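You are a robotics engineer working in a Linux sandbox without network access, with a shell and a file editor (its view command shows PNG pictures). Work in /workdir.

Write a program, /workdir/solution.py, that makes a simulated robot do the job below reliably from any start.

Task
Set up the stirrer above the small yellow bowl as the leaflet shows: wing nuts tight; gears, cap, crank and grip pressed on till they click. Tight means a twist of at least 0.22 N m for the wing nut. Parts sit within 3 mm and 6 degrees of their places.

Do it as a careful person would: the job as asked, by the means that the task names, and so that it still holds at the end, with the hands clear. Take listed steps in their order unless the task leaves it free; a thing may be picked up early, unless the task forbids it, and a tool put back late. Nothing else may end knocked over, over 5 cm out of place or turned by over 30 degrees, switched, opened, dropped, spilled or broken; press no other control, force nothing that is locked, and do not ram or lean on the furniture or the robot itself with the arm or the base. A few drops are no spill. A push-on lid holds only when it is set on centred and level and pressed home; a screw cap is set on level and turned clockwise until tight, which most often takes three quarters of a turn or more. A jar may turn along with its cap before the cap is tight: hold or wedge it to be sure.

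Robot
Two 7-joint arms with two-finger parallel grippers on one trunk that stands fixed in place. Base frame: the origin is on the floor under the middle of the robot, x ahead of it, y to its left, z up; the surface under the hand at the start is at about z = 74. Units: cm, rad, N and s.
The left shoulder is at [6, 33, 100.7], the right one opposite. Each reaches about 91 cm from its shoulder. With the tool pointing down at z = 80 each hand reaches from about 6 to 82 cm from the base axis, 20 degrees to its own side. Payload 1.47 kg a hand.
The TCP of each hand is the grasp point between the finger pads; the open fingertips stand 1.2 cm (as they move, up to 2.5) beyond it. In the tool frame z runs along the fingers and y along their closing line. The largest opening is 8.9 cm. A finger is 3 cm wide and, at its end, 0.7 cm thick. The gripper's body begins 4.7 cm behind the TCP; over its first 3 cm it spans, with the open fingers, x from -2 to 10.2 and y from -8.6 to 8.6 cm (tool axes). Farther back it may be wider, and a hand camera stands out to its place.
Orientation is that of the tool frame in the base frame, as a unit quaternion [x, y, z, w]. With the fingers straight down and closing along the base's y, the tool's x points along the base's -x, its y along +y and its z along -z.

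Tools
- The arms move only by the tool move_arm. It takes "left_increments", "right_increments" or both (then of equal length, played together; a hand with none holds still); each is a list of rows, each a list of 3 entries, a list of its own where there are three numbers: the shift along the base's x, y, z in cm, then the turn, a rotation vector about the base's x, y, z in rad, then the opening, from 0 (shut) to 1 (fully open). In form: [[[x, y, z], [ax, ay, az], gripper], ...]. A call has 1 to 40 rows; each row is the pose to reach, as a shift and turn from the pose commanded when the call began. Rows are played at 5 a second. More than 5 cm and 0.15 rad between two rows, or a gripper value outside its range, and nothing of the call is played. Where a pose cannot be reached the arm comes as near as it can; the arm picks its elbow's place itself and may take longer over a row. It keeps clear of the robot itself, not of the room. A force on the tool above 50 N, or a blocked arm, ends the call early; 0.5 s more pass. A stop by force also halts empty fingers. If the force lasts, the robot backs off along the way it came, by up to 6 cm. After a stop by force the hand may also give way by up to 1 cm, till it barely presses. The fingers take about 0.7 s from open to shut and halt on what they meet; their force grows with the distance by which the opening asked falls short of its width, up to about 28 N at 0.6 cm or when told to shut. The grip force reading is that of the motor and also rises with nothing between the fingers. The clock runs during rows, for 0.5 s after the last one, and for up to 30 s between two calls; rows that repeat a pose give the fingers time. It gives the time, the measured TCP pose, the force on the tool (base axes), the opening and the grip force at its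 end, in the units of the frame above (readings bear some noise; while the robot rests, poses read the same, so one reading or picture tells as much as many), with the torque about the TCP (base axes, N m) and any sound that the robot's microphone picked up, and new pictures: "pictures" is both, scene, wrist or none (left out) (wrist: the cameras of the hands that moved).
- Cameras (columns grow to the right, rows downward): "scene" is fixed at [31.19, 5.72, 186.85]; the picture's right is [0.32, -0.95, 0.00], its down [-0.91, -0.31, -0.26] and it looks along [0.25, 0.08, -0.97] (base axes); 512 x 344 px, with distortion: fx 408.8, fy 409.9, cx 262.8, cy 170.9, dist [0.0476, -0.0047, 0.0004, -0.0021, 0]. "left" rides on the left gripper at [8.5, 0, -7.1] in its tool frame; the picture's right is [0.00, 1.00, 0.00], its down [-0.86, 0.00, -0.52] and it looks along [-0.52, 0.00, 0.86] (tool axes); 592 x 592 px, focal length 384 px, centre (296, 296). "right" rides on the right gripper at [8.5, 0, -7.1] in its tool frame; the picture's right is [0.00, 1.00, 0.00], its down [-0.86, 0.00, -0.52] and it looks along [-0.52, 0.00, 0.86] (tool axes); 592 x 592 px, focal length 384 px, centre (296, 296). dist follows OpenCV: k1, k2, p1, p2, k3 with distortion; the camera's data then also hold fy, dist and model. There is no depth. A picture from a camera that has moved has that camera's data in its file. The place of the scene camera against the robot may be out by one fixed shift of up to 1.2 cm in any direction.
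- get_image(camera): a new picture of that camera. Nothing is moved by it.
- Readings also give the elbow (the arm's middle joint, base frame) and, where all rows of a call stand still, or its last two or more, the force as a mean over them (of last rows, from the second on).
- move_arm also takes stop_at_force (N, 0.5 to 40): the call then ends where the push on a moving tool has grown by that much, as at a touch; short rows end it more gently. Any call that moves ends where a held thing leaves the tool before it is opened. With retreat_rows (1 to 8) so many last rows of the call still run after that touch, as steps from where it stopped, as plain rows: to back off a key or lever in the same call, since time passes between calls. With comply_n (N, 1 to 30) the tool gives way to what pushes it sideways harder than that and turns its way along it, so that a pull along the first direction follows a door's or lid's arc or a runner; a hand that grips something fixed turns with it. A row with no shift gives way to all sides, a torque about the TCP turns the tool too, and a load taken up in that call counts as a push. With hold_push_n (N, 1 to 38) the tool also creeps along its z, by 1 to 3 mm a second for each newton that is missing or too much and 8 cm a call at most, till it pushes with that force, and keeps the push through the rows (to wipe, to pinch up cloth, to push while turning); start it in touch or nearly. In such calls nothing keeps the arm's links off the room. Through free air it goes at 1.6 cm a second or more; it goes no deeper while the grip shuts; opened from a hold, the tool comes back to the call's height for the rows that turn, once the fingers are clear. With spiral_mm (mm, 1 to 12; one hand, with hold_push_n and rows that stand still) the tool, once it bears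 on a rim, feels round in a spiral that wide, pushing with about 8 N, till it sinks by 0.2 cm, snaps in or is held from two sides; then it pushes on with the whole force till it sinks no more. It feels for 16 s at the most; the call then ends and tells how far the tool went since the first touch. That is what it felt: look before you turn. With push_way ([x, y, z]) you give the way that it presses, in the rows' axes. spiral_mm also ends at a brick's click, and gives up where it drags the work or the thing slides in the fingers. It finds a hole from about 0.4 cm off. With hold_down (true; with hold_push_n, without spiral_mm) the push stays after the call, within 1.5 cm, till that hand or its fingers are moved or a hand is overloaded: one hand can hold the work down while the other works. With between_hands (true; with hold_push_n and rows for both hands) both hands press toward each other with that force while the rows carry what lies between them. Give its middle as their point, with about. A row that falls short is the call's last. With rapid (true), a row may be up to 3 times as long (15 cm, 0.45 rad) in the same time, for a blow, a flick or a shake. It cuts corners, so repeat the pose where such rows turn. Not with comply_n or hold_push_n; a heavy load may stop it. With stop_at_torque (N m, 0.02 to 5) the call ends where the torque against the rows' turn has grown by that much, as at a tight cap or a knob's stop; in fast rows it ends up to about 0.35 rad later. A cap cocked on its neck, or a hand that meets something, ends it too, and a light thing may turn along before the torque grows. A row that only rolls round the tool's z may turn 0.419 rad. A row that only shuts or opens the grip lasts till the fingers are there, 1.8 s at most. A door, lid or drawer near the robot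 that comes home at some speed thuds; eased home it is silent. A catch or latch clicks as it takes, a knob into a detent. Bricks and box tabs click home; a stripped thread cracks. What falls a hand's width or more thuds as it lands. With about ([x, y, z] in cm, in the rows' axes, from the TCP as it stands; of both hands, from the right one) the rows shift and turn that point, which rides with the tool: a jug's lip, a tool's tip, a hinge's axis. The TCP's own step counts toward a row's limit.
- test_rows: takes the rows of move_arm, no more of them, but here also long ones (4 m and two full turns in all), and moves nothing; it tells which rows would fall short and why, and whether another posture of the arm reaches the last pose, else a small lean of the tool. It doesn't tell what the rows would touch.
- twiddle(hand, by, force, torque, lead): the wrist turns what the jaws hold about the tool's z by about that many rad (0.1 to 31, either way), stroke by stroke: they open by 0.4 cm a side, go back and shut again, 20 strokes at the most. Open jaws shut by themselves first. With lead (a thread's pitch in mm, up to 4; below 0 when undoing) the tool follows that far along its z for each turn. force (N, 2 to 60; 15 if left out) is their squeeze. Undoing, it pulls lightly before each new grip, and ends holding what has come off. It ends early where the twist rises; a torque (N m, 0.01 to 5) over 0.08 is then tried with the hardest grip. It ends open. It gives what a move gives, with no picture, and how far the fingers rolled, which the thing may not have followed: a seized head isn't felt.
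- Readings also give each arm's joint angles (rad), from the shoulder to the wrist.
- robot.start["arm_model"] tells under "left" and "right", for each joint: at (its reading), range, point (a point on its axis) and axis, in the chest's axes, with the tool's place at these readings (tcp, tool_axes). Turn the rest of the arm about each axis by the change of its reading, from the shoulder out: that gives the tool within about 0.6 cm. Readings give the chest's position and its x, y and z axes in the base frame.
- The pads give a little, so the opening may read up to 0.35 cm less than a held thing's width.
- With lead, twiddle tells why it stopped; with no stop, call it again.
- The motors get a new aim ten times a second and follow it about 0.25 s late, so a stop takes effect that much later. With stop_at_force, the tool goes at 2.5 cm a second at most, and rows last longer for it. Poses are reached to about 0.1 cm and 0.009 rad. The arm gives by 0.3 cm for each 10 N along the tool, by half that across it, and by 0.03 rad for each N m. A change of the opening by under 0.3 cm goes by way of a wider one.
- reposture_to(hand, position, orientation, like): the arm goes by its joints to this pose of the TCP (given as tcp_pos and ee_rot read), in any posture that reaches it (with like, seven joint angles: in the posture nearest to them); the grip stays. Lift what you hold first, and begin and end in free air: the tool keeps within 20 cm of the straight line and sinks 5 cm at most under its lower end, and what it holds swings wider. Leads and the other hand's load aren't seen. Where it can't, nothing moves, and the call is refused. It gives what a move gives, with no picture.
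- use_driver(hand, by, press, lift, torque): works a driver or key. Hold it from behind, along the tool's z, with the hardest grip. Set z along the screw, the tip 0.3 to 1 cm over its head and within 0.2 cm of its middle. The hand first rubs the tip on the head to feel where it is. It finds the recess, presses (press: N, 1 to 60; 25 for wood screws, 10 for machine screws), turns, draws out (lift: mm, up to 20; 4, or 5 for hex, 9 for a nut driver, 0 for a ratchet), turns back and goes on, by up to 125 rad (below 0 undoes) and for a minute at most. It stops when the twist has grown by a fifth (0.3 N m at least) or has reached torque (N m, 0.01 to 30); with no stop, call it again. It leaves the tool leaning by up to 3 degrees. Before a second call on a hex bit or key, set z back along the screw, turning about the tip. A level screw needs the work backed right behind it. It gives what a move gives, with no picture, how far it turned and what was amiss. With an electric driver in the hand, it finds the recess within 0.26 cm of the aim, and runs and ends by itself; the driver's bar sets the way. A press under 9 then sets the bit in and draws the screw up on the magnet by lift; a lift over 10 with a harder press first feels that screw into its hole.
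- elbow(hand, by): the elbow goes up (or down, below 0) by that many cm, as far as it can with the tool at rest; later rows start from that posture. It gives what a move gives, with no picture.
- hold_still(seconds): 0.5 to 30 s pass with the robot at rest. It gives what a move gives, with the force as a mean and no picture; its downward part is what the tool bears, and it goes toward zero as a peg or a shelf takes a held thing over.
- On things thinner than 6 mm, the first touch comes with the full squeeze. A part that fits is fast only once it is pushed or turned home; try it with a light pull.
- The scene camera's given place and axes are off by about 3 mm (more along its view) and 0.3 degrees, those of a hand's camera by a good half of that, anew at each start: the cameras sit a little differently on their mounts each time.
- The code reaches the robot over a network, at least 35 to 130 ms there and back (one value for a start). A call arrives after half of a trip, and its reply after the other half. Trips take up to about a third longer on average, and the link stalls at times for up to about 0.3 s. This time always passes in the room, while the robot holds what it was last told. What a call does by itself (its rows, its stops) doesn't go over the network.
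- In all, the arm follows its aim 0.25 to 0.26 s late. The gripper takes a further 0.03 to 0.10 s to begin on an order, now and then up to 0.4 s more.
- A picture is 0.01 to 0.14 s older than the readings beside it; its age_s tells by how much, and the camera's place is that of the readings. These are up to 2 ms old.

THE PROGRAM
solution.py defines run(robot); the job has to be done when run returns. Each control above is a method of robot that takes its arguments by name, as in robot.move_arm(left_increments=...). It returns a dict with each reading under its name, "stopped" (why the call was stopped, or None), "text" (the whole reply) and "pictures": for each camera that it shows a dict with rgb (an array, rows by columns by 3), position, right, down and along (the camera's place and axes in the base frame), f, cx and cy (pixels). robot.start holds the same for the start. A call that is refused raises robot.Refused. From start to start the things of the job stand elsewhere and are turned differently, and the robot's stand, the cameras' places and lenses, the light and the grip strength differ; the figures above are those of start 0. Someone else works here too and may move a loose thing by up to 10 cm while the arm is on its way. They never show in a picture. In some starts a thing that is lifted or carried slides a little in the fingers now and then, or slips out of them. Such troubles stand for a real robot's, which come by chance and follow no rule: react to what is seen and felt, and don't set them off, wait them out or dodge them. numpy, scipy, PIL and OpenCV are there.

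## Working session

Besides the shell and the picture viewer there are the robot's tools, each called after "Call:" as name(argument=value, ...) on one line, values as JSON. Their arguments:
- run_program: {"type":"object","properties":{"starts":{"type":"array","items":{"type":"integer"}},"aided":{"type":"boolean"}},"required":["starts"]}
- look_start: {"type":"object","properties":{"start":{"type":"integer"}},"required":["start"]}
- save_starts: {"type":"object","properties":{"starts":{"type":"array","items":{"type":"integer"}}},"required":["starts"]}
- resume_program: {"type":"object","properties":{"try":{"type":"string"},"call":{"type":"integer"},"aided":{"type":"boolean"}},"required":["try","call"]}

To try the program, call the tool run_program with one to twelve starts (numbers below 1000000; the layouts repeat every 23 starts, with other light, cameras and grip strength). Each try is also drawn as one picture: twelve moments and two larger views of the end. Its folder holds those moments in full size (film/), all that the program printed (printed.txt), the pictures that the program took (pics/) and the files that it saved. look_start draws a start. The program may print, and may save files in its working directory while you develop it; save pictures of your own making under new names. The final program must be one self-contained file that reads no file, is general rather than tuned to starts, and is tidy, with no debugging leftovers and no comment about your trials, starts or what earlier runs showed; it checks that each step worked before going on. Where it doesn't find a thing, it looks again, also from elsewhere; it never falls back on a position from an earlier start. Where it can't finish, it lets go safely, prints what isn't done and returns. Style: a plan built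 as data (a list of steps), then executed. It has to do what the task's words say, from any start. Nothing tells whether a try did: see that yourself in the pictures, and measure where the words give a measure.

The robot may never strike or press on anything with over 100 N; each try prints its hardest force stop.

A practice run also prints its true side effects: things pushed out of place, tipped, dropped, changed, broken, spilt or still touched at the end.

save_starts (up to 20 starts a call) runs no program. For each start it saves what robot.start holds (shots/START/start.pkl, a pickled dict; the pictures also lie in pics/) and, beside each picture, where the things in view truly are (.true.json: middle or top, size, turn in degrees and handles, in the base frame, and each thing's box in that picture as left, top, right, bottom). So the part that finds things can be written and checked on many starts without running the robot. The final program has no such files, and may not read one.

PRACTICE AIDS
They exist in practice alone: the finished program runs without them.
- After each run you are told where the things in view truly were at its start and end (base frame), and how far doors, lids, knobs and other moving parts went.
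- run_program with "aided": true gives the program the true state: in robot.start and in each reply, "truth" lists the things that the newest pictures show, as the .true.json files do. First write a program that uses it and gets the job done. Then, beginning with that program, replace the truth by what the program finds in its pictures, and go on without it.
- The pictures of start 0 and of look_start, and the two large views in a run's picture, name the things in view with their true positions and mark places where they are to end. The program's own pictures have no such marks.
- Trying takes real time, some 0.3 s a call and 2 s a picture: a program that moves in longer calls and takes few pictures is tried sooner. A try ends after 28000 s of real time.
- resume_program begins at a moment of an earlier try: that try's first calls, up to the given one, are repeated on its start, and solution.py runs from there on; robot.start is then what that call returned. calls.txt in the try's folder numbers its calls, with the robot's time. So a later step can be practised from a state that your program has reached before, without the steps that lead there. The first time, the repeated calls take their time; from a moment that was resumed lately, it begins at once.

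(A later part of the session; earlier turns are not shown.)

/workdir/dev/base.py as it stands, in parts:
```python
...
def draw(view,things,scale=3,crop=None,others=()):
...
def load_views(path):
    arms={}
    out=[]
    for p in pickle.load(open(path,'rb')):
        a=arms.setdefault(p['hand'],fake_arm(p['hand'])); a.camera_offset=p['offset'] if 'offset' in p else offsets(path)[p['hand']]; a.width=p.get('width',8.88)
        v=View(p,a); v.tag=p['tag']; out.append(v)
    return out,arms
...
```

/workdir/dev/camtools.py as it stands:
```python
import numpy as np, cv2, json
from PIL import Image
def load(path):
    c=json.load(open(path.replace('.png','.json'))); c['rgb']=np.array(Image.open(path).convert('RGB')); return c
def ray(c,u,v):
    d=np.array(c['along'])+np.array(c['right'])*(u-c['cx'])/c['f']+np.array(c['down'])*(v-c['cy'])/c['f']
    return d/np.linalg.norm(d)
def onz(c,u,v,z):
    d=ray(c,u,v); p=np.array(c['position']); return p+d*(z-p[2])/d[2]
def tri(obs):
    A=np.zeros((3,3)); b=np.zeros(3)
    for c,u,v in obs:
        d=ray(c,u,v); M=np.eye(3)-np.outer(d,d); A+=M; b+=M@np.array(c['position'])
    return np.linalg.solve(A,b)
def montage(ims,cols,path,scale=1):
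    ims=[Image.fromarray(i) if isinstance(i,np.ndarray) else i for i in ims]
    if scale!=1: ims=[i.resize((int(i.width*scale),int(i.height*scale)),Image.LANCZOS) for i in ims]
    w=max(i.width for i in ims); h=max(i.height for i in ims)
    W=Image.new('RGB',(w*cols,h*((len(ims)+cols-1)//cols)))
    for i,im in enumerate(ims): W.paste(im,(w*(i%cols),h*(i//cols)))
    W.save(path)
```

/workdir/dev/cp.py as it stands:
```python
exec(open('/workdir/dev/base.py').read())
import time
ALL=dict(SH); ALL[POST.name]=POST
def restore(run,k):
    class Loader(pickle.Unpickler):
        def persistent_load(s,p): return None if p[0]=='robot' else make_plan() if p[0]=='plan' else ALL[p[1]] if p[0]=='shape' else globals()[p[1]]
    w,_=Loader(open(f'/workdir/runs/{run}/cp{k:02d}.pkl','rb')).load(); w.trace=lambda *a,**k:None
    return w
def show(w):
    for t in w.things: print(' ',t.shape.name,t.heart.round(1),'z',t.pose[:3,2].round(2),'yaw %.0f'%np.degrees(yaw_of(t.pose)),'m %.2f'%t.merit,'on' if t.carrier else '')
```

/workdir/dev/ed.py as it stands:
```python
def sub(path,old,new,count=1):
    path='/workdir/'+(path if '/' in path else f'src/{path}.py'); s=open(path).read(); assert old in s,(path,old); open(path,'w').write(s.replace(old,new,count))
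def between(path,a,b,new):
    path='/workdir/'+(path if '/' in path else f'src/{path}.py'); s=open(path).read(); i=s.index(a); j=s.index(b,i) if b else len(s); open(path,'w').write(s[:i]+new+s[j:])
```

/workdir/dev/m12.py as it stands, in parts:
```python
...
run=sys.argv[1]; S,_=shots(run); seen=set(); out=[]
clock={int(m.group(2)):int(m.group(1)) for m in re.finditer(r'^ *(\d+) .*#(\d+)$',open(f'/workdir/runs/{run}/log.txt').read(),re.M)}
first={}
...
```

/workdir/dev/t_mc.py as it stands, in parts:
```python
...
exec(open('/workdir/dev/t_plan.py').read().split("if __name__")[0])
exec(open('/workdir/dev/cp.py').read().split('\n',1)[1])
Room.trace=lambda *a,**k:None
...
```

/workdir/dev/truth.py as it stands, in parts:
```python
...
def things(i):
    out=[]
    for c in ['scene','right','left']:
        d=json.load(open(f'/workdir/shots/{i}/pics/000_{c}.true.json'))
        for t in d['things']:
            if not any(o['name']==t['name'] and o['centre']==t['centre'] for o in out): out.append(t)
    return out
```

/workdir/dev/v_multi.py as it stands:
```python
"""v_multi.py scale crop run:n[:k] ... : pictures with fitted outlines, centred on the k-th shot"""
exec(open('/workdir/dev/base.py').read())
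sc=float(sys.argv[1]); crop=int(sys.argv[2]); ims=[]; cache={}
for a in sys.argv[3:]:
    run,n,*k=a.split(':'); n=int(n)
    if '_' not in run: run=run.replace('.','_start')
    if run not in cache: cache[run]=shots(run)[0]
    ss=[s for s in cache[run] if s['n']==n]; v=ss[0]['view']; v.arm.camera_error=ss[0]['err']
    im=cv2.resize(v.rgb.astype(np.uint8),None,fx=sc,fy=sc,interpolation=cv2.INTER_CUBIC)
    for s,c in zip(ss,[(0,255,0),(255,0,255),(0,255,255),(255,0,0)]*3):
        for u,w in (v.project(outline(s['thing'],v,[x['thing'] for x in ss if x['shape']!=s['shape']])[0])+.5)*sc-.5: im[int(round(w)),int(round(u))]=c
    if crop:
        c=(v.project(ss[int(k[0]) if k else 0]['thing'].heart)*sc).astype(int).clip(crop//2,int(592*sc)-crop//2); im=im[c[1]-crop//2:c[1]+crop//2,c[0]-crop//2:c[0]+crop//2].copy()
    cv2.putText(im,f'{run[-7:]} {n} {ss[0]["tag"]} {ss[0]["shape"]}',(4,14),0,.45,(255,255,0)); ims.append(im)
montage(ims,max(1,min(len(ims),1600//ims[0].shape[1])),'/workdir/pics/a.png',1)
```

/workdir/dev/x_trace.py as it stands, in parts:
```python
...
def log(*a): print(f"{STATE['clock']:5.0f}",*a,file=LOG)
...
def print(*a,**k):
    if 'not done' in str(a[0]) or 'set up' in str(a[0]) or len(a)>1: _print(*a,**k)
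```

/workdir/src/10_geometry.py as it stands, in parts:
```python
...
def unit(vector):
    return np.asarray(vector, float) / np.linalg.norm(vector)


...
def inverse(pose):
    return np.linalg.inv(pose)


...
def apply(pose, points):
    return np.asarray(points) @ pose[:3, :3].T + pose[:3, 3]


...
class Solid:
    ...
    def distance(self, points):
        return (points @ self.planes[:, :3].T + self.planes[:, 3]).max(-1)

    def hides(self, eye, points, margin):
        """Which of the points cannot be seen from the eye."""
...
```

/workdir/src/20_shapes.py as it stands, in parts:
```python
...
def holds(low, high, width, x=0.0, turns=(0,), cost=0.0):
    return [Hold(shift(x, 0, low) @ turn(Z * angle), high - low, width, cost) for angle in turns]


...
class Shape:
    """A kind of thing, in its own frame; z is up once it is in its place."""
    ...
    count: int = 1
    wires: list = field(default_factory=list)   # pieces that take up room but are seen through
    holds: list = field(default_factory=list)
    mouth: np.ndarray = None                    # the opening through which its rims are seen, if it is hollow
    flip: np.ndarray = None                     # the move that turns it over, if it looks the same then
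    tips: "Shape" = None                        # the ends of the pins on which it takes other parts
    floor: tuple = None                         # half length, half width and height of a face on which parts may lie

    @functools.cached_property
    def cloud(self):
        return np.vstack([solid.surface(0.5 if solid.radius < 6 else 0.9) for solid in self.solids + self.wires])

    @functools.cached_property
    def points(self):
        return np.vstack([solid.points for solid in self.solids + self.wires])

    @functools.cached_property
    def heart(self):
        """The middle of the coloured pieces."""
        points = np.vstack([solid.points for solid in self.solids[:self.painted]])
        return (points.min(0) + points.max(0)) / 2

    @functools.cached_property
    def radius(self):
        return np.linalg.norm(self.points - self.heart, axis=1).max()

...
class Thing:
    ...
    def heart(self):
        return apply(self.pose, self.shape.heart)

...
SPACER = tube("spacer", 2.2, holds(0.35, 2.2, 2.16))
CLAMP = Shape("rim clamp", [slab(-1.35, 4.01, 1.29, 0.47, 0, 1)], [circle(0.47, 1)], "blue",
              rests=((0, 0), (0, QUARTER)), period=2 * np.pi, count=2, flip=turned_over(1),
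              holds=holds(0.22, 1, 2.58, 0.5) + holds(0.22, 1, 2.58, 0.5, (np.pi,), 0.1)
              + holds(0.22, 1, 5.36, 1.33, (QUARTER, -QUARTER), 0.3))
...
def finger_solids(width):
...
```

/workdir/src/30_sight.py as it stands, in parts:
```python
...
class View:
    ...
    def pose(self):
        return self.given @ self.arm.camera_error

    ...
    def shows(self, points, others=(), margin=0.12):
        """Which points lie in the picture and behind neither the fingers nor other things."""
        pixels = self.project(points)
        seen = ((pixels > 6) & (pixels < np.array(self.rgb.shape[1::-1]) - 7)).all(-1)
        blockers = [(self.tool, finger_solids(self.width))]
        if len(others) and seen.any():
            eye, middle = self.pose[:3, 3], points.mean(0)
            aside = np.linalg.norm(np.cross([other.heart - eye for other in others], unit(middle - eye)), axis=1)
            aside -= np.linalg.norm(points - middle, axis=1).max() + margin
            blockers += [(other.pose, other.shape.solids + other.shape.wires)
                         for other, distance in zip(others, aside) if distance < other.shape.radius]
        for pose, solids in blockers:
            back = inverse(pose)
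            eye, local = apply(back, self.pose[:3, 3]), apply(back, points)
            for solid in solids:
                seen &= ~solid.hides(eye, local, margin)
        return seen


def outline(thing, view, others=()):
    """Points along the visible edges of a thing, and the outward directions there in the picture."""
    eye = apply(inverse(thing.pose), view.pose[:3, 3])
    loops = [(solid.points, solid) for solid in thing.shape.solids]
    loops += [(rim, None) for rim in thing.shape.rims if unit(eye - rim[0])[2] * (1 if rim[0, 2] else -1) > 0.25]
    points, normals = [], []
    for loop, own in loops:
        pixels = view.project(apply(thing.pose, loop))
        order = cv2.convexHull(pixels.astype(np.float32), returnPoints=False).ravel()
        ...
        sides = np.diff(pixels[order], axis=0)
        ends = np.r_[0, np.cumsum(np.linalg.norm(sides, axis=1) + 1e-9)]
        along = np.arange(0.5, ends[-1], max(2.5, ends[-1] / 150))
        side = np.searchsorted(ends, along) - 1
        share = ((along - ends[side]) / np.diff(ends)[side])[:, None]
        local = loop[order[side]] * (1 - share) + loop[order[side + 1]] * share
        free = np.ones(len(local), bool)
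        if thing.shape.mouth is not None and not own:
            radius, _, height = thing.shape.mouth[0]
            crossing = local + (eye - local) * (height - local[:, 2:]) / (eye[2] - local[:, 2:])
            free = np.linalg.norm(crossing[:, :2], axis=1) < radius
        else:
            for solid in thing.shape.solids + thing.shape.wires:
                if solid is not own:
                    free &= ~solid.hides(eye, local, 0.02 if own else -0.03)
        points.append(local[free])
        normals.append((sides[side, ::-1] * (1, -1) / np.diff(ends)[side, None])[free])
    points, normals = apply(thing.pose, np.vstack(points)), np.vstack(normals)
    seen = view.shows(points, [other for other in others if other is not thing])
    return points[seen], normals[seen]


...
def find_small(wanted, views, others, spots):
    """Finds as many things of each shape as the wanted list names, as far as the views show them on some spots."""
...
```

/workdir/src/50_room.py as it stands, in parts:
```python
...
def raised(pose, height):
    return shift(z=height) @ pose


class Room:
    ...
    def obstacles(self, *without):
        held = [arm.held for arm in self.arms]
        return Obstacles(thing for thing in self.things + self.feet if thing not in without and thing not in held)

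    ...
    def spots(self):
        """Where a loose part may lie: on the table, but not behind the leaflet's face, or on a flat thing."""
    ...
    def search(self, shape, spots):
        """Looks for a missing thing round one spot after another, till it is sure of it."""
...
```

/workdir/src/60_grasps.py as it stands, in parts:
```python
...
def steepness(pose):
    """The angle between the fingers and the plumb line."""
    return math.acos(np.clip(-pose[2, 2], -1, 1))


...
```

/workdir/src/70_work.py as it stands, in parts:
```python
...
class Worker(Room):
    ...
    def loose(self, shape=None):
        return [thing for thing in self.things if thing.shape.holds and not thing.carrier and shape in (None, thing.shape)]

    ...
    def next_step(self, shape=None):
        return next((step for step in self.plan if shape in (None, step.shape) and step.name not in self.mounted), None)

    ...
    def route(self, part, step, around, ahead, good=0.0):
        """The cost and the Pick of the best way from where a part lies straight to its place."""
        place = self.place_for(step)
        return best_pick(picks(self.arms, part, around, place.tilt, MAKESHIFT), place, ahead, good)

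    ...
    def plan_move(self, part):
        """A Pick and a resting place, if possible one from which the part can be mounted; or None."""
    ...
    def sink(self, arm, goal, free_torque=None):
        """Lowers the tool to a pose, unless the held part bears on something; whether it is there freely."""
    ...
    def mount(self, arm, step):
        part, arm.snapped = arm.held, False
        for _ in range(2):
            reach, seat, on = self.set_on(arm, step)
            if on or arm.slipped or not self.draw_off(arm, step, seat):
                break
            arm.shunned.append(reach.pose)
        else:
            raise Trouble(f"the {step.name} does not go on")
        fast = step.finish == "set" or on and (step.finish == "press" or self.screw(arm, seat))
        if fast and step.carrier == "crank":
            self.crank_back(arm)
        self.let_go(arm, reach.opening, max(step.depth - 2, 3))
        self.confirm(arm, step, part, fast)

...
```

```bash
cd /workdir; python - <<'E'
import glob,re,collections
S=collections.defaultdict(list)
for r in sorted(glob.glob('runs/02[2458]_*')):
    L=open(r+'/log.txt').read().split('\n'); step=''
    for i,l in enumerate(L):
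        m=re.search(r'== cp\d+ call \d+ (.*)',l)
        if m: step=m.group(1)
        if 'heard' in l and ('snap' in l or 'click' in l):
            m=re.search(r'(sunk|pressed \d+) \w+ d\[(\S+) (\S+) (\S+)\].*F\[(\S+) (\S+) (\S+)\]',L[i+1])
            if m: S[step].append(f"{m.group(1)[0]}{float(m.group(4)):.1f}/{float(m.group(7)):.0f}")
        m=re.search(r'T (red beater|white beater|beater gear|stirrer crank) \[(\S+), (\S+), (\S+)\] \S+ (\d+)',l)
        if m and 2<int(m.group(5))<40 and 84<float(m.group(4))<94.5 and m.group(1)=='red beater' and step in('left gear','right gear','cap','crank','grip') and 'start122' not in r: print(r,step,l)
for k,v in S.items(): print(k,' '.join(v))
E
python dev/v_multi.py 1.3 420 028.122:71 028.122:72 028.122:75
```

```text
left gear s0.6/1 s0.6/-1 s0.6/0 s0.6/-1 s0.7/-2 s0.7/0 s0.7/0 s0.6/-0 s0.6/-0 s0.6/-1 s0.6/-0 s0.6/1 s0.6/-0 p-0.0/8 s0.6/-0 s0.6/1 s0.6/-1 s0.6/-1 s0.6/-1 s0.6/-1 s0.5/2 s0.6/-2 s0.6/0 s0.5/-1 s0.6/0 s0.6/1 s0.6/1 s0.6/-0 s0.6/-2
right gear s0.6/1 s0.6/-1 s0.7/0 s0.6/-1 s0.7/1 s0.6/-0 s0.6/1 s0.6/-0 s0.6/-1 s0.6/-0 p0.0/7 s0.6/-2 p-0.0/8 p0.0/9 s0.6/-1 s0.6/1 s0.6/-0 s0.6/-1 s0.6/0 s0.6/-1 s0.6/1 s0.6/-1 s0.6/0 s0.6/1 s0.6/-1 p0.0/8 s0.6/-0 s0.6/-0 s0.6/-0
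cap p0.1/8 p0.0/8 p0.1/9 p0.0/8 p0.0/8 p0.0/8 p0.1/12 p-0.1/9 p0.0/8 p0.1/9 p0.0/8 p0.0/12 p0.1/9 p0.1/8 p0.0/8 p0.1/8 p-0.0/8 p0.0/9 p-0.0/9 p0.0/8 p-0.0/12 p0.0/8 p0.0/9 p0.0/8 p0.0/9 p0.0/8 p0.0/8 p0.1/8
crank p0.0/7 s0.7/-1 p0.0/8 s0.6/-0 s0.7/-0 s0.7/1 s0.7/0 s0.6/-0 s0.7/-0 s0.6/-0 s0.7/0 s0.7/-1 s0.7/-2 s0.6/1 s0.7/1 p0.0/8 s0.6/1 s0.7/0 s0.7/-0 s0.6/1 s0.6/-1 s0.5/-1 s0.7/-1 s0.7/1 s0.7/-0 s0.6/0 s0.7/1
grip s0.6/0 s0.6/1 s0.7/1 s0.7/1 s0.6/0 s0.7/1 s0.5/0 s0.6/0 s0.6/-0 s0.7/1 p-0.5/16 s0.7/0 s0.7/2 s0.7/2 s0.7/2 s0.7/2 s0.6/2 s0.6/1 s0.6/1 s0.6/1 s0.7/1 s0.7/2 s0.6/0 s0.7/1 s0.7/1 s0.6/1
```

View /workdir/pics/a.png

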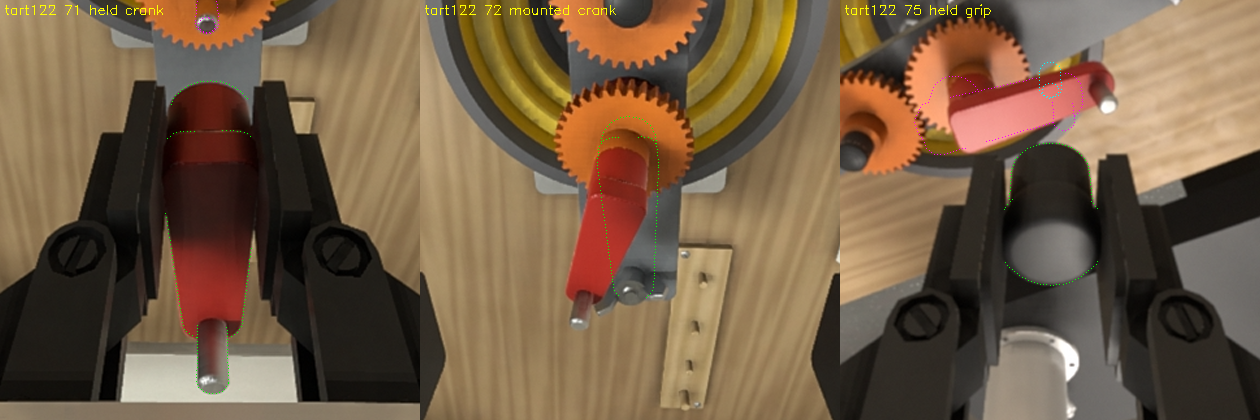

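```bash
cd /workdir; python - <<'E'
import glob,re,collections
S=collections.defaultdict(list)
for r in sorted(glob.glob('runs/02[2458]_*')):
    L=open(r+'/log.txt').read().split('\n'); step=''
    for i,l in enumerate(L):
        m=re.search(r'mounted (gear|cap|crank|grip) d\[(\S+) (\S+) (\S+)\]\[(\S+) (\S+) (\S+)\] edge (\S+) col (\S+)',l)
        if m:
            v=list(map(float,m.groups()[1:])); merit=(v[6]*v[7])**.5+.1
            err=max((v[0]**2+v[1]**2)**.5,abs(v[2]),2.7*(v[3]**2+v[4]**2+v[5]**2)**.5/57.3)
            S[m.group(1)].append(f"{merit:.2f}"+(f"!{err:.2f}" if err>.2 else ''))
for k,v in S.items(): print(k,' '.join(sorted(v)))
E
```

```text
gear 0.53 0.54 0.55 0.58 0.58 0.59 0.59 0.60 0.60 0.61 0.61 0.61 0.61 0.61 0.62 0.62 0.63 0.63 0.63 0.63 0.63 0.63 0.63 0.64 0.64 0.64 0.64 0.65 0.65 0.66 0.66 0.66 0.66 0.67 0.67 0.67 0.67 0.68 0.68 0.69 0.69 0.69 0.69 0.70 0.70 0.72 0.73 0.73 0.73 0.74 0.74 0.75 0.75 0.76 0.76 0.78 0.78 0.80
cap 0.64 0.70 0.70 0.70 0.72 0.72 0.74 0.74 0.74 0.74 0.75 0.75 0.75 0.75 0.76 0.76 0.76 0.76 0.76 0.76 0.77 0.77 0.77 0.77 0.77 0.78 0.80 0.85
crank 0.34 0.45 0.46 0.49 0.53 0.54 0.81 0.82 0.85 0.85 0.85 0.86 0.86 0.87 0.87 0.87 0.88 0.88 0.88 0.88 0.89 0.89 0.90 0.91 0.91 0.91 0.92
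grip 0.68 0.77 0.78 0.78 0.79 0.80 0.80 0.81 0.81 0.83 0.83 0.83 0.83 0.84 0.84 0.84 0.84 0.85 0.86 0.86 0.88 0.88 0.89 0.90 0.94 0.96
```

```bash
cd /workdir; export OMP_NUM_THREADS=1 OPENBLAS_NUM_THREADS=1; grep -H "mounted crank" runs/02[2458]_*/log.txt | awk '{e=$(NF-3); c=$(NF-1); if (e*c<0.3) print}' | sed -E 's/runs.//; s/.log.txt: *[0-9]+ +/ /' ; a=$(grep -H "mounted crank" runs/02[2458]_*/log.txt | awk '{e=$(NF-3); c=$(NF-1); if (e*c<0.3) print}' | sed -E 's/runs.([^/]*).*#([0-9]+)/\1:\2/'); python dev/v_multi.py 1.0 260 $a; for r in $a; do grep -E "T (red beater|stirrer crank)" runs/${r%:*}/log.txt | tail -2 | tr '\n' ' '; echo; done | sed -E 's/ +/ /g'
```

```text
022_start47 mounted crank d[-0.04 -0.06 0.03][0.1 0.1 -1.1] edge 0.29 col 0.67 #67
024_start82 mounted crank d[-0.05 -0.07 -0.02][0.9 -0.2 2.8] edge 0.26 col 0.70 #70
024_start91 mounted crank d[-0.00 0.00 0.01][-0.2 -0.2 2.3] edge 0.20 col 0.60 #76
025_start102 mounted crank d[0.04 -0.02 0.01][0.5 0.1 0.1] edge 0.21 col 0.61 #75
025_start99 mounted crank d[-0.16 -0.06 0.04][0.5 -1.0 1.2] edge 0.22 col 0.69 #72
028_start122 mounted crank d[-0.06 -0.01 0.05][-0.6 -0.4 1.7] edge 0.14 col 0.40 #72
 888 T red beater [63.0, 19.3, 84.9] -166.0 0 922 T red beater [63.0, 19.3, 84.9] -167.0 0 
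 1000 T red beater [52.8, 27.6, 84.9] -147.0 0 1006 T stirrer crank [52.9, 25.2, 93.5] -86.0 0 
 1019 T red beater [59.8, 7.1, 84.9] -65.0 0 1137 T red beater [59.8, 7.2, 84.9] -53.0 0 
 1019 T stirrer crank [50.3, 12.0, 93.5] -97.0 0 1059 T red beater [50.4, 14.3, 84.9] 24.0 0 
 1030 T red beater [49.6, 12.8, 84.9] -51.0 0 1072 T red beater [49.6, 12.8, 84.9] -48.0 0 
 1252 T stirrer crank [48.9, 10.5, 93.5] -107.0 0 1290 T stirrer crank [49.7, 10.5, 93.5] -88.0 0 
```

View /workdir/pics/a.png

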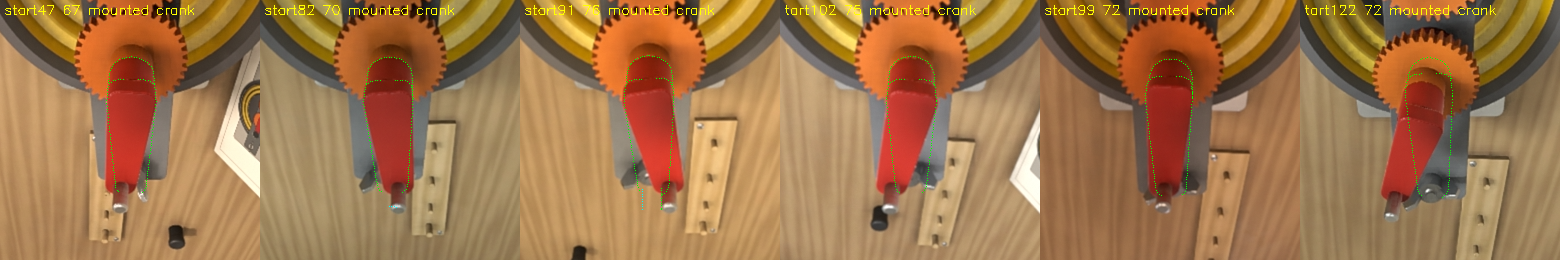

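```bash
cd /workdir; for r in 022_start47 024_start82 024_start91 025_start102 025_start99 025_start92; do echo == $r; awk '/== cp15/{p=1} p' runs/$r/log.txt | grep -E "T (red beater|stirrer crank)|heard|mounted|turned|route" | sed -E 's/ +/ /g; s/ j7.*//; s/-0\.0+([] ])/0\1/g; s/([[ -])0\.([0-9])/\1.\2/g; s/direct=//; s/ open.*//' | cut -c1-100; done
```

```text
== 022_start47
 856 route .4 crank left True hold 0 cost .22 steep .22
 885 ~ row 5 : force | heard: snap
 888 T red beater [63.0, 19.3, 84.9] -166.0 0
 888 mounted crank d[-.04 -.06 .03][.1 .1 -1.1] edge .29 col .67 #67
 888 route .4 grip right True hold 0 cost .21 steep .40
 908 turned crank d[-.09 .09 .00][0 0 -6.0] edge .58 col .89 #70
 918 ~ row 6 : force | heard: snap
 922 T red beater [63.0, 19.3, 84.9] -167.0 0
 922 turned crank d[.01 .03 0][.0 .1 -.6] edge .64 col .75 #71
 922 mounted grip d[-.02 -.04 -.08][-.2 .7 0] edge .74 col .87 #71
== 024_start82
 919 route crank right False hold 0 cost .64 steep .65
 956 route .4 crank left True hold 0 cost .26 steep .22
 997 ~ row 3 : force | heard: snap
 1000 T red beater [52.8, 27.6, 84.9] -147.0 0
 1000 mounted crank d[-.05 -.07 -.02][.9 -.2 2.8] edge .26 col .70 #70
 1000 route .1 grip left True hold 0 cost .05 steep .00
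 1006 T stirrer crank [52.9, 25.2, 93.5] -86.0 0
 1018 turned crank d[-.05 .06 .00][.1 .0 3.4] edge .69 col .84 #73
 1030 ~ row 5 : force | heard: snap
 1034 turned crank d[-.04 .02 .00][0 .0 -.6] edge .72 col .68 #74
 1034 mounted grip d[-.02 .00 .02][.0 -.2 0] edge .67 col .86 #74
== 024_start91
 1067 route .7 crank right True hold 0 cost .26 steep .39
 1098 route .4 crank left True hold 0 cost .20 steep .22
 1133 ~ | heard: snap
 1137 T red beater [59.8, 7.2, 84.9] -53.0 0
 1137 mounted crank d[0 .00 .01][-.2 -.2 2.3] edge .20 col .60 #76
 1137 route .2 grip right True hold 0 cost .03 steep .00
 1158 turned crank d[-.08 .04 .00][0 .0 10.8] edge .71 col .82 #79
 1162 turned crank d[0 -.01 .00][-.1 .0 .0] edge .73 col .81 #80
 1174 ~ row 5 : force | heard: snap
 1177 turned crank d[.02 -.01 0][0 .0 -.2] edge .73 col .74 #81
 1177 mounted grip d[.03 -.03 .04][0 -.1 .0] edge .74 col .77 #81
== 025_start102
 944 route crank right False hold 3 cost .97 steep .33
 983 route .4 crank left True hold 0 cost .25 steep .22
 1004 T stirrer crank [50.9, 12.1, 99.9] -86.0 1
 1015 ~ row 5 : force | heard: snap
 1019 T red beater [50.5, 14.4, 84.9] 14.0 0
 1019 T stirrer crank [50.3, 12.0, 93.5] -97.0 0
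 1019 mounted crank d[.04 -.02 .01][.5 .1 .1] edge .21 col .61 #75
 1019 route .2 grip left True hold 0 cost .11 steep .00
 1036 turned crank d[-.10 .07 -.01][0 .0 -11.1] edge .73 col .68 #78
 1040 turned crank d[-.02 .09 0][0 .1 .3] edge .75 col .85 #79
 1052 ~ row 7 : force | heard: snap
 1059 T red beater [50.4, 14.3, 84.9] 24.0 0
 1059 turned crank d[-.08 -.07 0][.0 0 -1.0] edge .72 col .63 #80
 1059 mounted grip d[-.01 0 0][.0 -.2 .0] edge .60 col .57 #80
== 025_start99
 963 route .5 crank right True hold 0 cost .38 steep .39
 1026 ~ row 6 : force | heard: snap
 1030 T red beater [49.6, 12.8, 84.9] -51.0 0
 1030 mounted crank d[-.16 -.06 .04][.5 -1.0 1.2] edge .22 col .69 #72
 1030 route .1 grip left True hold 0 cost .06 steep .00
 1054 turned crank d[-.05 .00 .00][.1 .0 -4.3] edge .67 col .81 #75
 1065 ~ row 6 : force | heard: snap
 1072 T red beater [49.6, 12.8, 84.9] -48.0 0
 1072 turned crank d[.02 -.03 0][0 .0 -.5] edge .75 col .62 #76
 1072 mounted grip d[-.02 .03 .02][.0 -.3 0] edge .65 col .83 #76
== 025_start92
 1066 route crank right False hold 1 cost .24 steep .14
 1095 route .4 crank left True hold 1 cost .28 steep .22
 1116 T stirrer crank [66.7, 12.7, 99.9] -87.0 1
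 1127 ~ row 5 : force | heard: snap
 1130 T red beater [66.6, 14.7, 84.9] -164.0 0
 1130 mounted crank d[-.07 -.06 .10][.1 .5 .7] edge .74 col .90 #86
 1130 route .6 grip right True hold 0 cost .35 steep .40
 1152 turned crank d[.01 -.02 0][.0 .1 -.3] edge .62 col .91 #89
 1163 ~ row 7 : force | heard: snap
 1167 T red beater [66.5, 14.7, 84.9] -162.0 0
 1167 turned crank d[-.05 .01 .00][0 0 2.0] edge .62 col .76 #90
 1167 mounted grip d[.00 -.02 -.08][-.3 .3 .0] edge .79 col .93 #90
```

```bash
cd /workdir; export OMP_NUM_THREADS=1 OPENBLAS_NUM_THREADS=1; cat > /tmp/e3.py <<'E'
from ed import *
sub('20_shapes','''    @functools.cached_property
    def radius(self):
        return np.linalg.norm(self.points - self.heart, axis=1).max()
''','''    @functools.cached_property
    def radius(self):
        return np.linalg.norm(self.points - self.heart, axis=1).max()

    def through_mouth(self, eye, points):
        """Which points lie within a hollow thing and are seen through its mouth."""
        radius, _, height = self.mouth[0]
        crossing = points + (eye - points) * (height - points[:, 2:]) / (eye[2] - points[:, 2:])
        return (np.linalg.norm(crossing[:, :2], axis=1) < radius) & (self.wires[0].distance(points) < 0.2)
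''')
between('30_sight','''        blockers = [(self.tool, finger_solids(self.width))]''','''def outline(''','''        blockers = [Thing(Shape("fingers", finger_solids(self.width)), self.tool)]
        if len(others) and seen.any():
            eye, middle = self.pose[:3, 3], points.mean(0)
            aside = np.linalg.norm(np.cross([other.heart - eye for other in others], unit(middle - eye)), axis=1)
            aside -= np.linalg.norm(points - middle, axis=1).max() + margin
            blockers += [other for other, distance in zip(others, aside) if distance < other.shape.radius]
        for blocker in blockers:
            back, shape = inverse(blocker.pose), blocker.shape
            eye, local = apply(back, self.pose[:3, 3]), apply(back, points)
            hidden = np.any([solid.hides(eye, local, margin) for solid in shape.solids + shape.wires], axis=0)
            seen &= ~hidden if shape.mouth is None else ~hidden | shape.through_mouth(eye, local)
        return seen


''')
between('30_sight','''            radius, _, height = thing.shape.mouth[0]''','''        else:
            for solid in thing.shape.solids + thing.shape.wires:''','''            free = thing.shape.through_mouth(eye, local)
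''')
sub('70_work','''        if fast and step.carrier == "crank":
''','''        if fast and step.finish == "press" and part.pose[2, 3] > seat[2, 3] + 0.2:
            self.sink(arm, raised(arm.pose, seat[2, 3] - part.pose[2, 3]))    # the snap has drawn the beater up
        if fast and step.carrier == "crank":
''')
E
PYTHONPATH=dev python /tmp/e3.py; cat dev/v_views.py; for r in 028_start137 028_start119; do grep -nE "DROP|search|== cp" runs/$r/log.txt | tail -12 | head -5; ls runs/$r/*.pkl | tr '\n' ' ' | sed 's/runs.028_start1...//g'; echo; done; python dev/v_views.py 0.8 028_start137/search1.pkl 028_start119/search1.pkl
```

```text
"""v_views.py scale file.pkl... : the raw views"""
exec(open('/workdir/dev/base.py').read())
sc=float(sys.argv[1]); ims=[]
for p in sys.argv[2:]:
    p,*ks=p.split(':')
    for k,v in enumerate(load_views('/workdir/runs/'+p)[0]):
        if ks and str(k) not in ks: continue
        im=cv2.resize(v.rgb.astype(np.uint8),None,fx=sc,fy=sc,interpolation=cv2.INTER_AREA); cv2.putText(im,f'{p[-12:]} {k}',(4,14),0,.45,(255,255,0)); ims.append(im)
montage(ims,max(1,min(len(ims),1600//ims[0].shape[1])),'/workdir/pics/a.png',1)
263: 1381 search 20 
264: 1392 search 20 
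265: 1398 search 20 
266: 1408 search 20 
267: 1414 search 20 
cp00.pkl cp01.pkl cp02.pkl cp03.pkl cp04.pkl cp05.pkl cp06.pkl offsets.pkl search1.pkl search10.pkl search100.pkl search101.pkl search102.pkl search103.pkl search104.pkl search105.pkl search106.pkl search107.pkl search108.pkl search109.pkl search11.pkl search110.pkl search111.pkl search112.pkl search113.pkl search12.pkl search13.pkl search14.pkl search15.pkl search16.pkl search17.pkl search18.pkl search19.pkl search2.pkl search20.pkl search21.pkl search22.pkl search23.pkl search24.pkl search25.pkl search26.pkl search27.pkl search28.pkl search29.pkl search3.pkl search30.pkl search31.pkl search32.pkl search33.pkl search34.pkl search35.pkl search36.pkl search37.pkl search38.pkl search39.pkl search4.pkl search40.pkl search41.pkl search42.pkl search43.pkl search44.pkl search45.pkl search46.pkl search47.pkl search48.pkl search49.pkl search5.pkl search50.pkl search51.pkl search52.pkl search53.pkl search54.pkl search55.pkl search56.pkl search57.pkl search58.pkl search59.pkl search6.pkl search60.pkl search61.pkl search62.pkl search63.pkl search64.pkl search65.pkl search66.pkl search67.pkl search68.pkl search69.pkl search7.pkl search70.pkl search71.pkl search72.pkl search73.pkl search74.pkl search75.pkl search76.pkl search77.pkl search78.pkl search79.pkl search8.pkl search80.pkl search81.pkl search82.pkl search83.pkl search84.pkl search85.pkl search86.pkl search87.pkl search88.pkl search89.pkl search9.pkl search90.pkl search91.pkl search92.pkl search93.pkl search94.pkl search95.pkl search96.pkl search97.pkl search98.pkl search99.pkl shots.pkl views.pkl 
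250: 1256 search 20 
251: 1260 search 20 
252: 1269 search 20 
254: 1275 search 20 
255: 1281 search 20 
cp00.pkl cp01.pkl cp02.pkl cp03.pkl cp04.pkl offsets.pkl search1.pkl search10.pkl search100.pkl search101.pkl search102.pkl search103.pkl search104.pkl search105.pkl search106.pkl search107.pkl search108.pkl search109.pkl search11.pkl search110.pkl search111.pkl search112.pkl search113.pkl search114.pkl search115.pkl search116.pkl search117.pkl search118.pkl search119.pkl search12.pkl search120.pkl search121.pkl search122.pkl search123.pkl search124.pkl search125.pkl search126.pkl search127.pkl search128.pkl search129.pkl search13.pkl search130.pkl search131.pkl search132.pkl search133.pkl search134.pkl search135.pkl search136.pkl search137.pkl search138.pkl search139.pkl search14.pkl search140.pkl search141.pkl search142.pkl search143.pkl search144.pkl search145.pkl search146.pkl search15.pkl search16.pkl search17.pkl search18.pkl search19.pkl search2.pkl search20.pkl search21.pkl search22.pkl search23.pkl search24.pkl search25.pkl search26.pkl search27.pkl search28.pkl search29.pkl search3.pkl search30.pkl search31.pkl search32.pkl search33.pkl search34.pkl search35.pkl search36.pkl search37.pkl search38.pkl search39.pkl search4.pkl search40.pkl search41.pkl search42.pkl search43.pkl search44.pkl search45.pkl search46.pkl search47.pkl search48.pkl search49.pkl search5.pkl search50.pkl search51.pkl search52.pkl search53.pkl search54.pkl search55.pkl search56.pkl search57.pkl search58.pkl search59.pkl search6.pkl search60.pkl search61.pkl search62.pkl search63.pkl search64.pkl search65.pkl search66.pkl search67.pkl search68.pkl search69.pkl search7.pkl search70.pkl search71.pkl search72.pkl search73.pkl search74.pkl search75.pkl search76.pkl search77.pkl search78.pkl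 search79.pkl search8.pkl search80.pkl search81.pkl search82.pkl search83.pkl search84.pkl search85.pkl search86.pkl search87.pkl search88.pkl search89.pkl search9.pkl search90.pkl search91.pkl search92.pkl search93.pkl search94.pkl search95.pkl search96.pkl search97.pkl search98.pkl search99.pkl shots.pkl views.pkl 
```

View /workdir/pics/a.png

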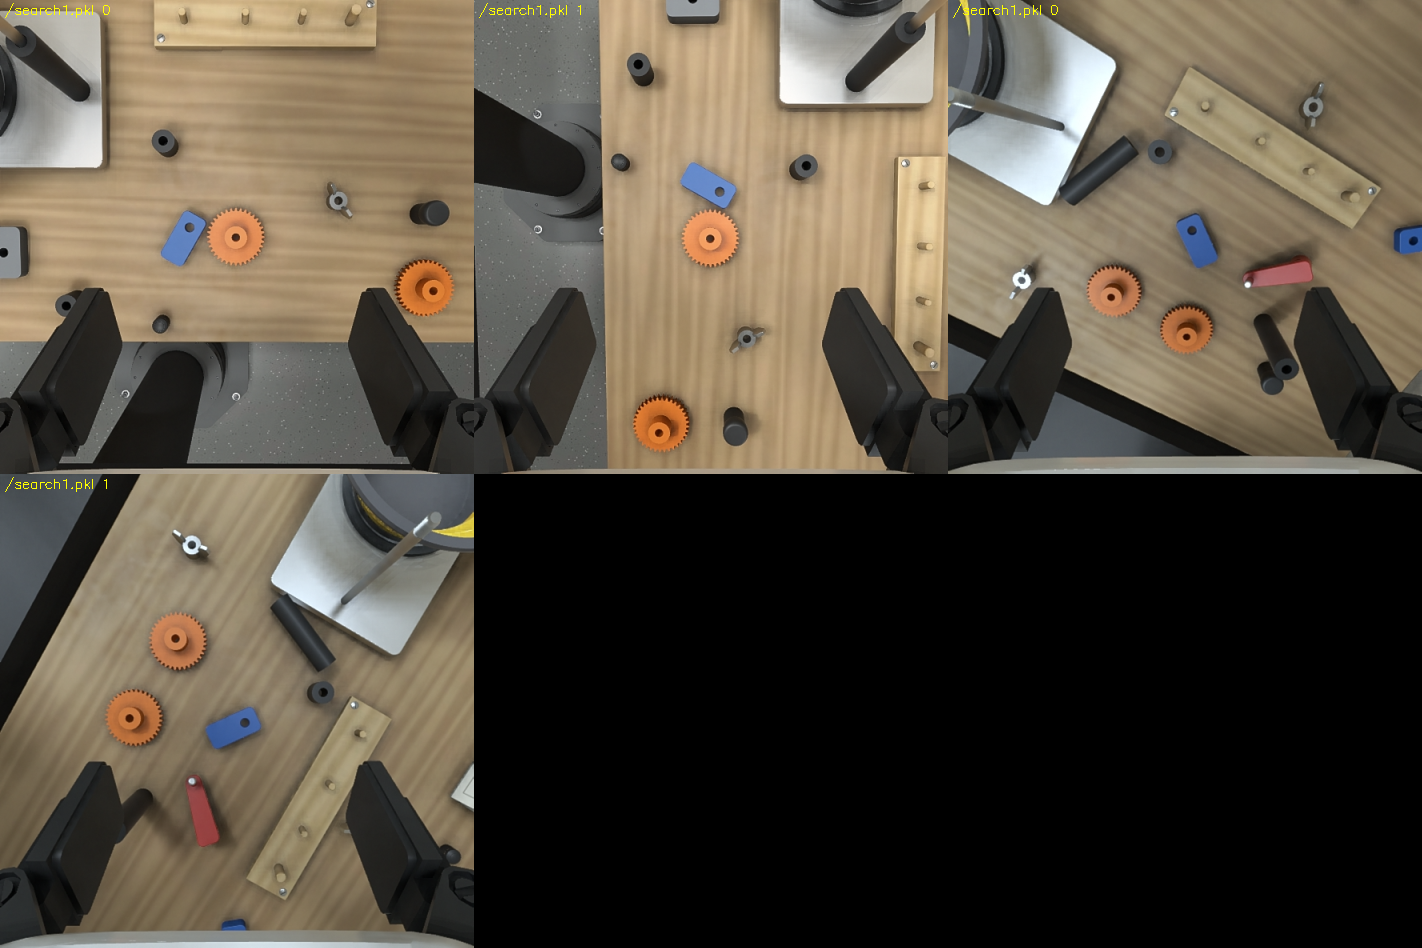

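```bash
cd /workdir; export OMP_NUM_THREADS=1 OPENBLAS_NUM_THREADS=1; grep -n "def load_views" -A14 dev/base.py | cut -c1-200; cat > dev/t_bowl.py <<'E'
exec(open('/workdir/dev/cp.py').read())
ims=[]
for run,k,shape,n in (('028_start137',5,SPACER,2),('028_start119',3,CLAMP,2)):
    w=restore(run,k)
    V=load_views(f'/workdir/runs/{run}/search{n}.pkl')[0]
    for v in V: a=[a for a in w.arms if a.name==v.arm.name][0]; v.arm.camera_error=a.camera_error; v.arm.tint=a.tint
    log=open(f'/workdir/runs/{run}/log.txt').read()
    import re
    xy=np.array(re.findall(r'route \S+ '+shape.name+r'.* at \[(\S+) (\S+)',log.split('== cp%02d'%k)[1])[0],float)
    w.things.remove(min(w.loose(shape),key=lambda t:np.linalg.norm(t.pose[:2,3]-xy)))
    t0=time.time(); F=find_small([shape],V,w.things,w.spots())
    print(run,[(t.heart.round(1),t.pose[:3,2].round(2),round(t.merit,2)) for t in F],w.mounted['bowl'].pose[:3,3],time.time()-t0)
    for v in V:
        im=draw(v,F or [w.mounted['bowl']],1.5,380,w.things); ims.append(np.ascontiguousarray(im))
    for t in F:
        w.things.append(t); t0=time.time()
        step=w.next_step(shape); around=w.obstacles(t); c,p=w.route(t,step,around,around)
        print(' route',c,p and (p.arm.name,steepness(p.reach.pose),p.reach.opening,shape.holds.index(p.hold)))
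        mv=w.plan_move(t); print(' move',mv and (mv[0].arm.name,mv[0].cost,steepness(mv[0].reach.pose),mv[0].reach.opening),time.time()-t0)
montage(ims,4,'/workdir/pics/a.png',1)
E
python dev/t_bowl.py
```

```text
54:def load_views(path):
55-    arms={}
56-    out=[]
57-    for p in pickle.load(open(path,'rb')):
58-        a=arms.setdefault(p['hand'],fake_arm(p['hand'])); a.camera_offset=p['offset'] if 'offset' in p else offsets(path)[p['hand']]; a.width=p.get('width',8.88)
59-        v=View(p,a); v.tag=p['tag']; out.append(v)
60-    return out,arms
61-def ortho(view,z,x0,x1,y0,y1,s=8,grid=None):
62-    Xg,Yg=np.meshgrid(np.arange(x1,x0,-1/s),np.arange(y1,y0,-1/s),indexing='ij')
63-    im=view.sample(view.rgb,view.project(np.stack([Xg,Yg,np.full_like(Xg,z)],-1))).clip(0,255).astype(np.uint8)
64-    if grid:
65-        for x in range(int(np.ceil(x0/grid))*grid,int(x1)+1,grid):
66-            r=int((x1-x)*s); cv2.line(im,(0,r),(8,r),(0,255,0)); cv2.putText(im,str(x),(10,r+4),0,.4,(0,255,0))
67-        for y in range(int(np.ceil(y0/grid))*grid,int(y1)+1,grid):
68-            c=int((y1-y)*s); cv2.line(im,(c,0),(c,8),(0,255,0)); cv2.putText(im,str(y),(c-8,20),0,.4,(0,255,0))
028_start137 [(array([58.8,  9.8, 76.8]), array([ 0., -0.,  1.]), np.float64(0.4))] [59.935 10.033 75.379] 3.8468358516693115
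 route 0.10619588038377349 ('left', 5.198191219715042e-05, 4.16, 0)
 move ('right', np.float64(0.03576979844676813), 5.198190792557585e-05, 4.16) 3.7292659282684326
028_start119 [(array([44.2, 11.7, 76.2]), array([-0.02, -0.01,  1.  ]), np.float64(0.75))] [43.975 10.632 75.416] 1.52010178565979
 route 0.40311486819933706 ('right', 0.22295865232518775, 4.58, 0)
 move ('right', np.float64(0.3056525058944416), 0.023241671773263344, 3.98) 3.430002450942993
```

View /workdir/pics/a.png

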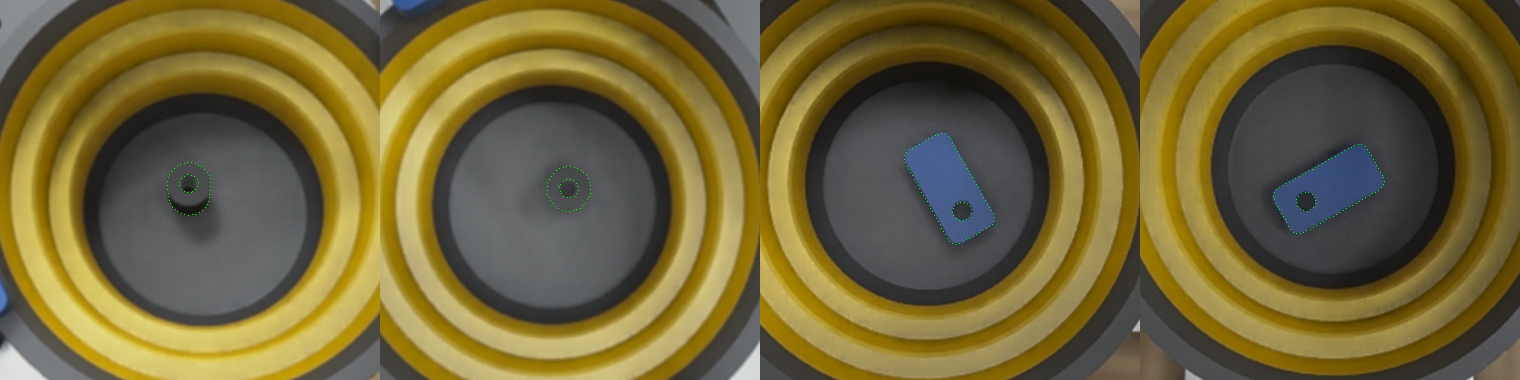

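```bash
cd /workdir; export OMP_NUM_THREADS=1 OPENBLAS_NUM_THREADS=1; cat dev/t_plan.py; sed -n 1,40p dev/t_det3.py; (timeout 560 python dev/t_det3.py 028_start94 028_start115 028_start119 028_start122 028_start123 028_start125 028_start128 028_start137 025_start105 025_start114 > /tmp/det.txt 2>&1 &) ; timeout 500 python dev/t_plan.py 0 1 2 3 4 5 6 7 8 9 10 11 2>&1 | cut -c1-260; cat /tmp/det.txt | cut -c1-220
```

```text
exec(open('/workdir/dev/base.py').read())
import time
OUT=[]
def g(self,goal,*a,opening=None,**k):
    q,ok=self.chain.solve(goal,near=self.joints); self.joints=q[0]; self.pose=goal; self.stopped=None
    if opening: self.width=opening
    if not ok[0]: OUT.append('!glide')
def sw(self,goal,joints): self.pose,self.joints,self.stopped=goal,joints,None
def swp(self,P): self.pose,self.joints,self.stopped=self.chain.forward(P[-1:])[0][0],P[-1],None
Arm.glide=g; Arm.swing=sw; Arm.sweep=swp
def take(w,pick,part):
    a=pick.arm; part.pose=levelled(part)@pick.reach.spin; a.shunned.append(pick.reach.pose)
    w.travel(a,pick.reach.hover,pick.reach.joints); a.width=pick.hold.width; a.shunned.pop()
    a.held,a.grasp=part,pick.grasp; a.glide(pick.reach.pose); part.pose=a.pose@inverse(a.grasp); w.lift(a)
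    OUT.append(f'[{part.shape.name[:3]}{part.shape.holds.index(pick.hold)}{a.name[0]} {steepness(pick.reach.pose):.1f}c{pick.cost:.1f}')
def put(w,a,place,tag='*'):
    part=a.held; reach=reach_place(a,place,a.width,a.grasp,w.obstacles())
    if not reach: raise Trouble('out of reach')
    w.travel(a,reach.hover,reach.joints); a.held=None; a.glide(raised(reach.pose@shift(z=-4.5),max(place.depth-2,3)),opening=8.88)
    part.pose=place.pose if place.steady else resting(part.shape,part.shape.rests[0],yaw_of(place.pose),place.pose[:2,3]); OUT.append(f'/{steepness(reach.pose):.1f}c{reach.cost:.1f}{tag}'+(str(place.pose[:2,3].round().astype(int)) if tag else '')+']'); return part
def mount(w,a,step):
    part=put(w,a,w.place_for(step),''); part.carrier=w.mounted[step.carrier]; w.mounted[step.name]=part
Worker.take=take; Worker.put_down=put; Worker.mount=mount
Room.search_table=lambda w,s:None
def fg(w,part):
    low=part.cloud[:,2].min(); part.pose=raised(part.pose,TABLE-low); d=draped(part,w.others(part))
    if np.linalg.norm((part.heart-w.base.pose[:3,3])[:2])<6: part.pose=raised(part.pose,low-TABLE)
    elif d.cloud[:,2].mean()>part.cloud[:,2].mean()+.2: part.pose=d.pose
    OUT.append(f'>{apply(inverse(w.base.pose),part.heart).round()}')
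Worker.forget=fg; Arm.set_width=lambda a,x:setattr(a,'width',x)
def setup(i):
    robot=types.SimpleNamespace(start=pickle.load(open(f'/workdir/shots/{i}/start.pkl','rb')))
    w=Worker(robot,make_plan()); w.things=[Thing(SH[n],p) for n,p in pickle.load(open(f'/workdir/pics/det{i}.pkl','rb'))]
    w.base,w.leaflet=w.things[:2]
    if w.base.pose[1,0]<0: w.base.pose=w.base.pose@turn(Z*np.pi)
    w.chart_table([v for v in survey(i)[0] if v.tag=='s']); w.mounted['base']=w.base; w.active=w.right
    for a in w.arms: a.glide(raised(a.pose,5))
    return w
if __name__=='__main__':
  for i in map(int,sys.argv[1:]):
    w=setup(i); s=f'{i}:'; T0=time.time()
    for step in w.plan:
        t0=time.time(); OUT.clear()
        for _ in range(6):
            try:
                if step is w.plan[0] and not w.clear_site(): continue
                w.advance(step)
            except Trouble as e: OUT.append(f'!!{e}'); w.left.held=w.right.held=None; break
            if step.name in w.mounted: break
        if step.name not in w.mounted:
            part=(w.loose(step.shape) or [Thing(step.shape,np.eye(4))])[0]; part.pose=w.place_for(step).pose; OUT.append('!!FAIL')
            part.carrier=w.mounted[step.carrier]; w.mounted[step.name]=part
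        o=''.join(OUT); dt=time.time()-t0
        if '!' in o or '*' in o or dt>8 or max(map(float,re.findall(r'c(\d+\.\d)',o)))>1: s+=f' {o}{dt:.0f}s'
    print(s,f'total {time.time()-T0:.0f}s',flush=True)
"""t_det3.py run... : the survey of some runs again, against the truth of their layouts"""
exec(open('/workdir/dev/t_det.py').read().split("if __name__")[0].replace("def fake","def fake"))
class FA(types.SimpleNamespace): __hash__=object.__hash__; __eq__=object.__eq__
_fa=fake_arm
def fake_arm(name='left'): return FA(**vars(_fa(name)))
Room.trace=lambda *a,**k:None
for r in sys.argv[1:]:
    i=int(r.split('start')[1])%23; V,A=load_views(f'/workdir/runs/{r}/views.pkl'); V=[v for v in V if v.tag=='s']; t0=time.time()
    w=detect(i,V,A); T=w.things
    s=f'{r[4:]} L{i} n={len(T)} '+' '.join(f'{x:.2f}' for a in w.arms for x in a.tint)+' '+' '.join(f'{t.shape.name[:2]}{100*t.merit:.0f}' for t in T if t.shape in LOOSE and t.merit<.5)
    for g in truth(i):
        if g['name'] not in NM: continue
        c=[centre(t)-g['centre'] for t in T if t.shape is NM[g['name']]]
        e=min(c,key=np.linalg.norm) if c else np.ones(3)*99
        if np.linalg.norm(e)>.3: s+=f' !{g["name"]}{e.round(1)}'
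    print(s,flush=True)
Traceback (most recent call last):
  File "/workdir/dev/t_plan.py", line 46, in <module>
    if step is w.plan[0] and not w.clear_site(): continue
                                 ~~~~~~~~~~~~^^
  File "/workdir/src/70_work.py", line 699, in clear_site
    if self.move_aside(part):
       ~~~~~~~~~~~~~~~^^^^^^
  File "/workdir/src/70_work.py", line 205, in move_aside
    self.take(move[0], part)
    ~~~~~~~~~^^^^^^^^^^^^^^^
  File "/workdir/dev/t_plan.py", line 13, in take
    w.travel(a,pick.reach.hover,pick.reach.joints); a.width=pick.hold.width; a.shunned.pop()
    ~~~~~~~~^^^^^^^^^^^^^^^^^^^^^^^^^^^^^^^^^^^^^^
  File "/workdir/src/50_room.py", line 113, in travel
    up, across, down = self.way_to(arm, goal, joints)
                       ~~~~~~~~~~~^^^^^^^^^^^^^^^^^^^
  File "/workdir/src/50_room.py", line 101, in way_to
    up = self.climb(arm, arm.pose, arm.joints, level, obstacles)
  File "/workdir/src/50_room.py", line 88, in climb
    for slant in [*np.outer((0, 0.4, 0.8, 1.2), inward), 0.7 * backward, 2 * backward] * (height >= 1):
                 ~~~~~~~~~~~~~~~~~~~~~~~~~~~~~~~~~~~~~~~~~~~~~~~~~~~~~~~~~~~~~~~~~~~~~~^~~~~~~~~~~~~~~
TypeError: can't multiply sequence by non-int of type 'numpy.bool'
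```

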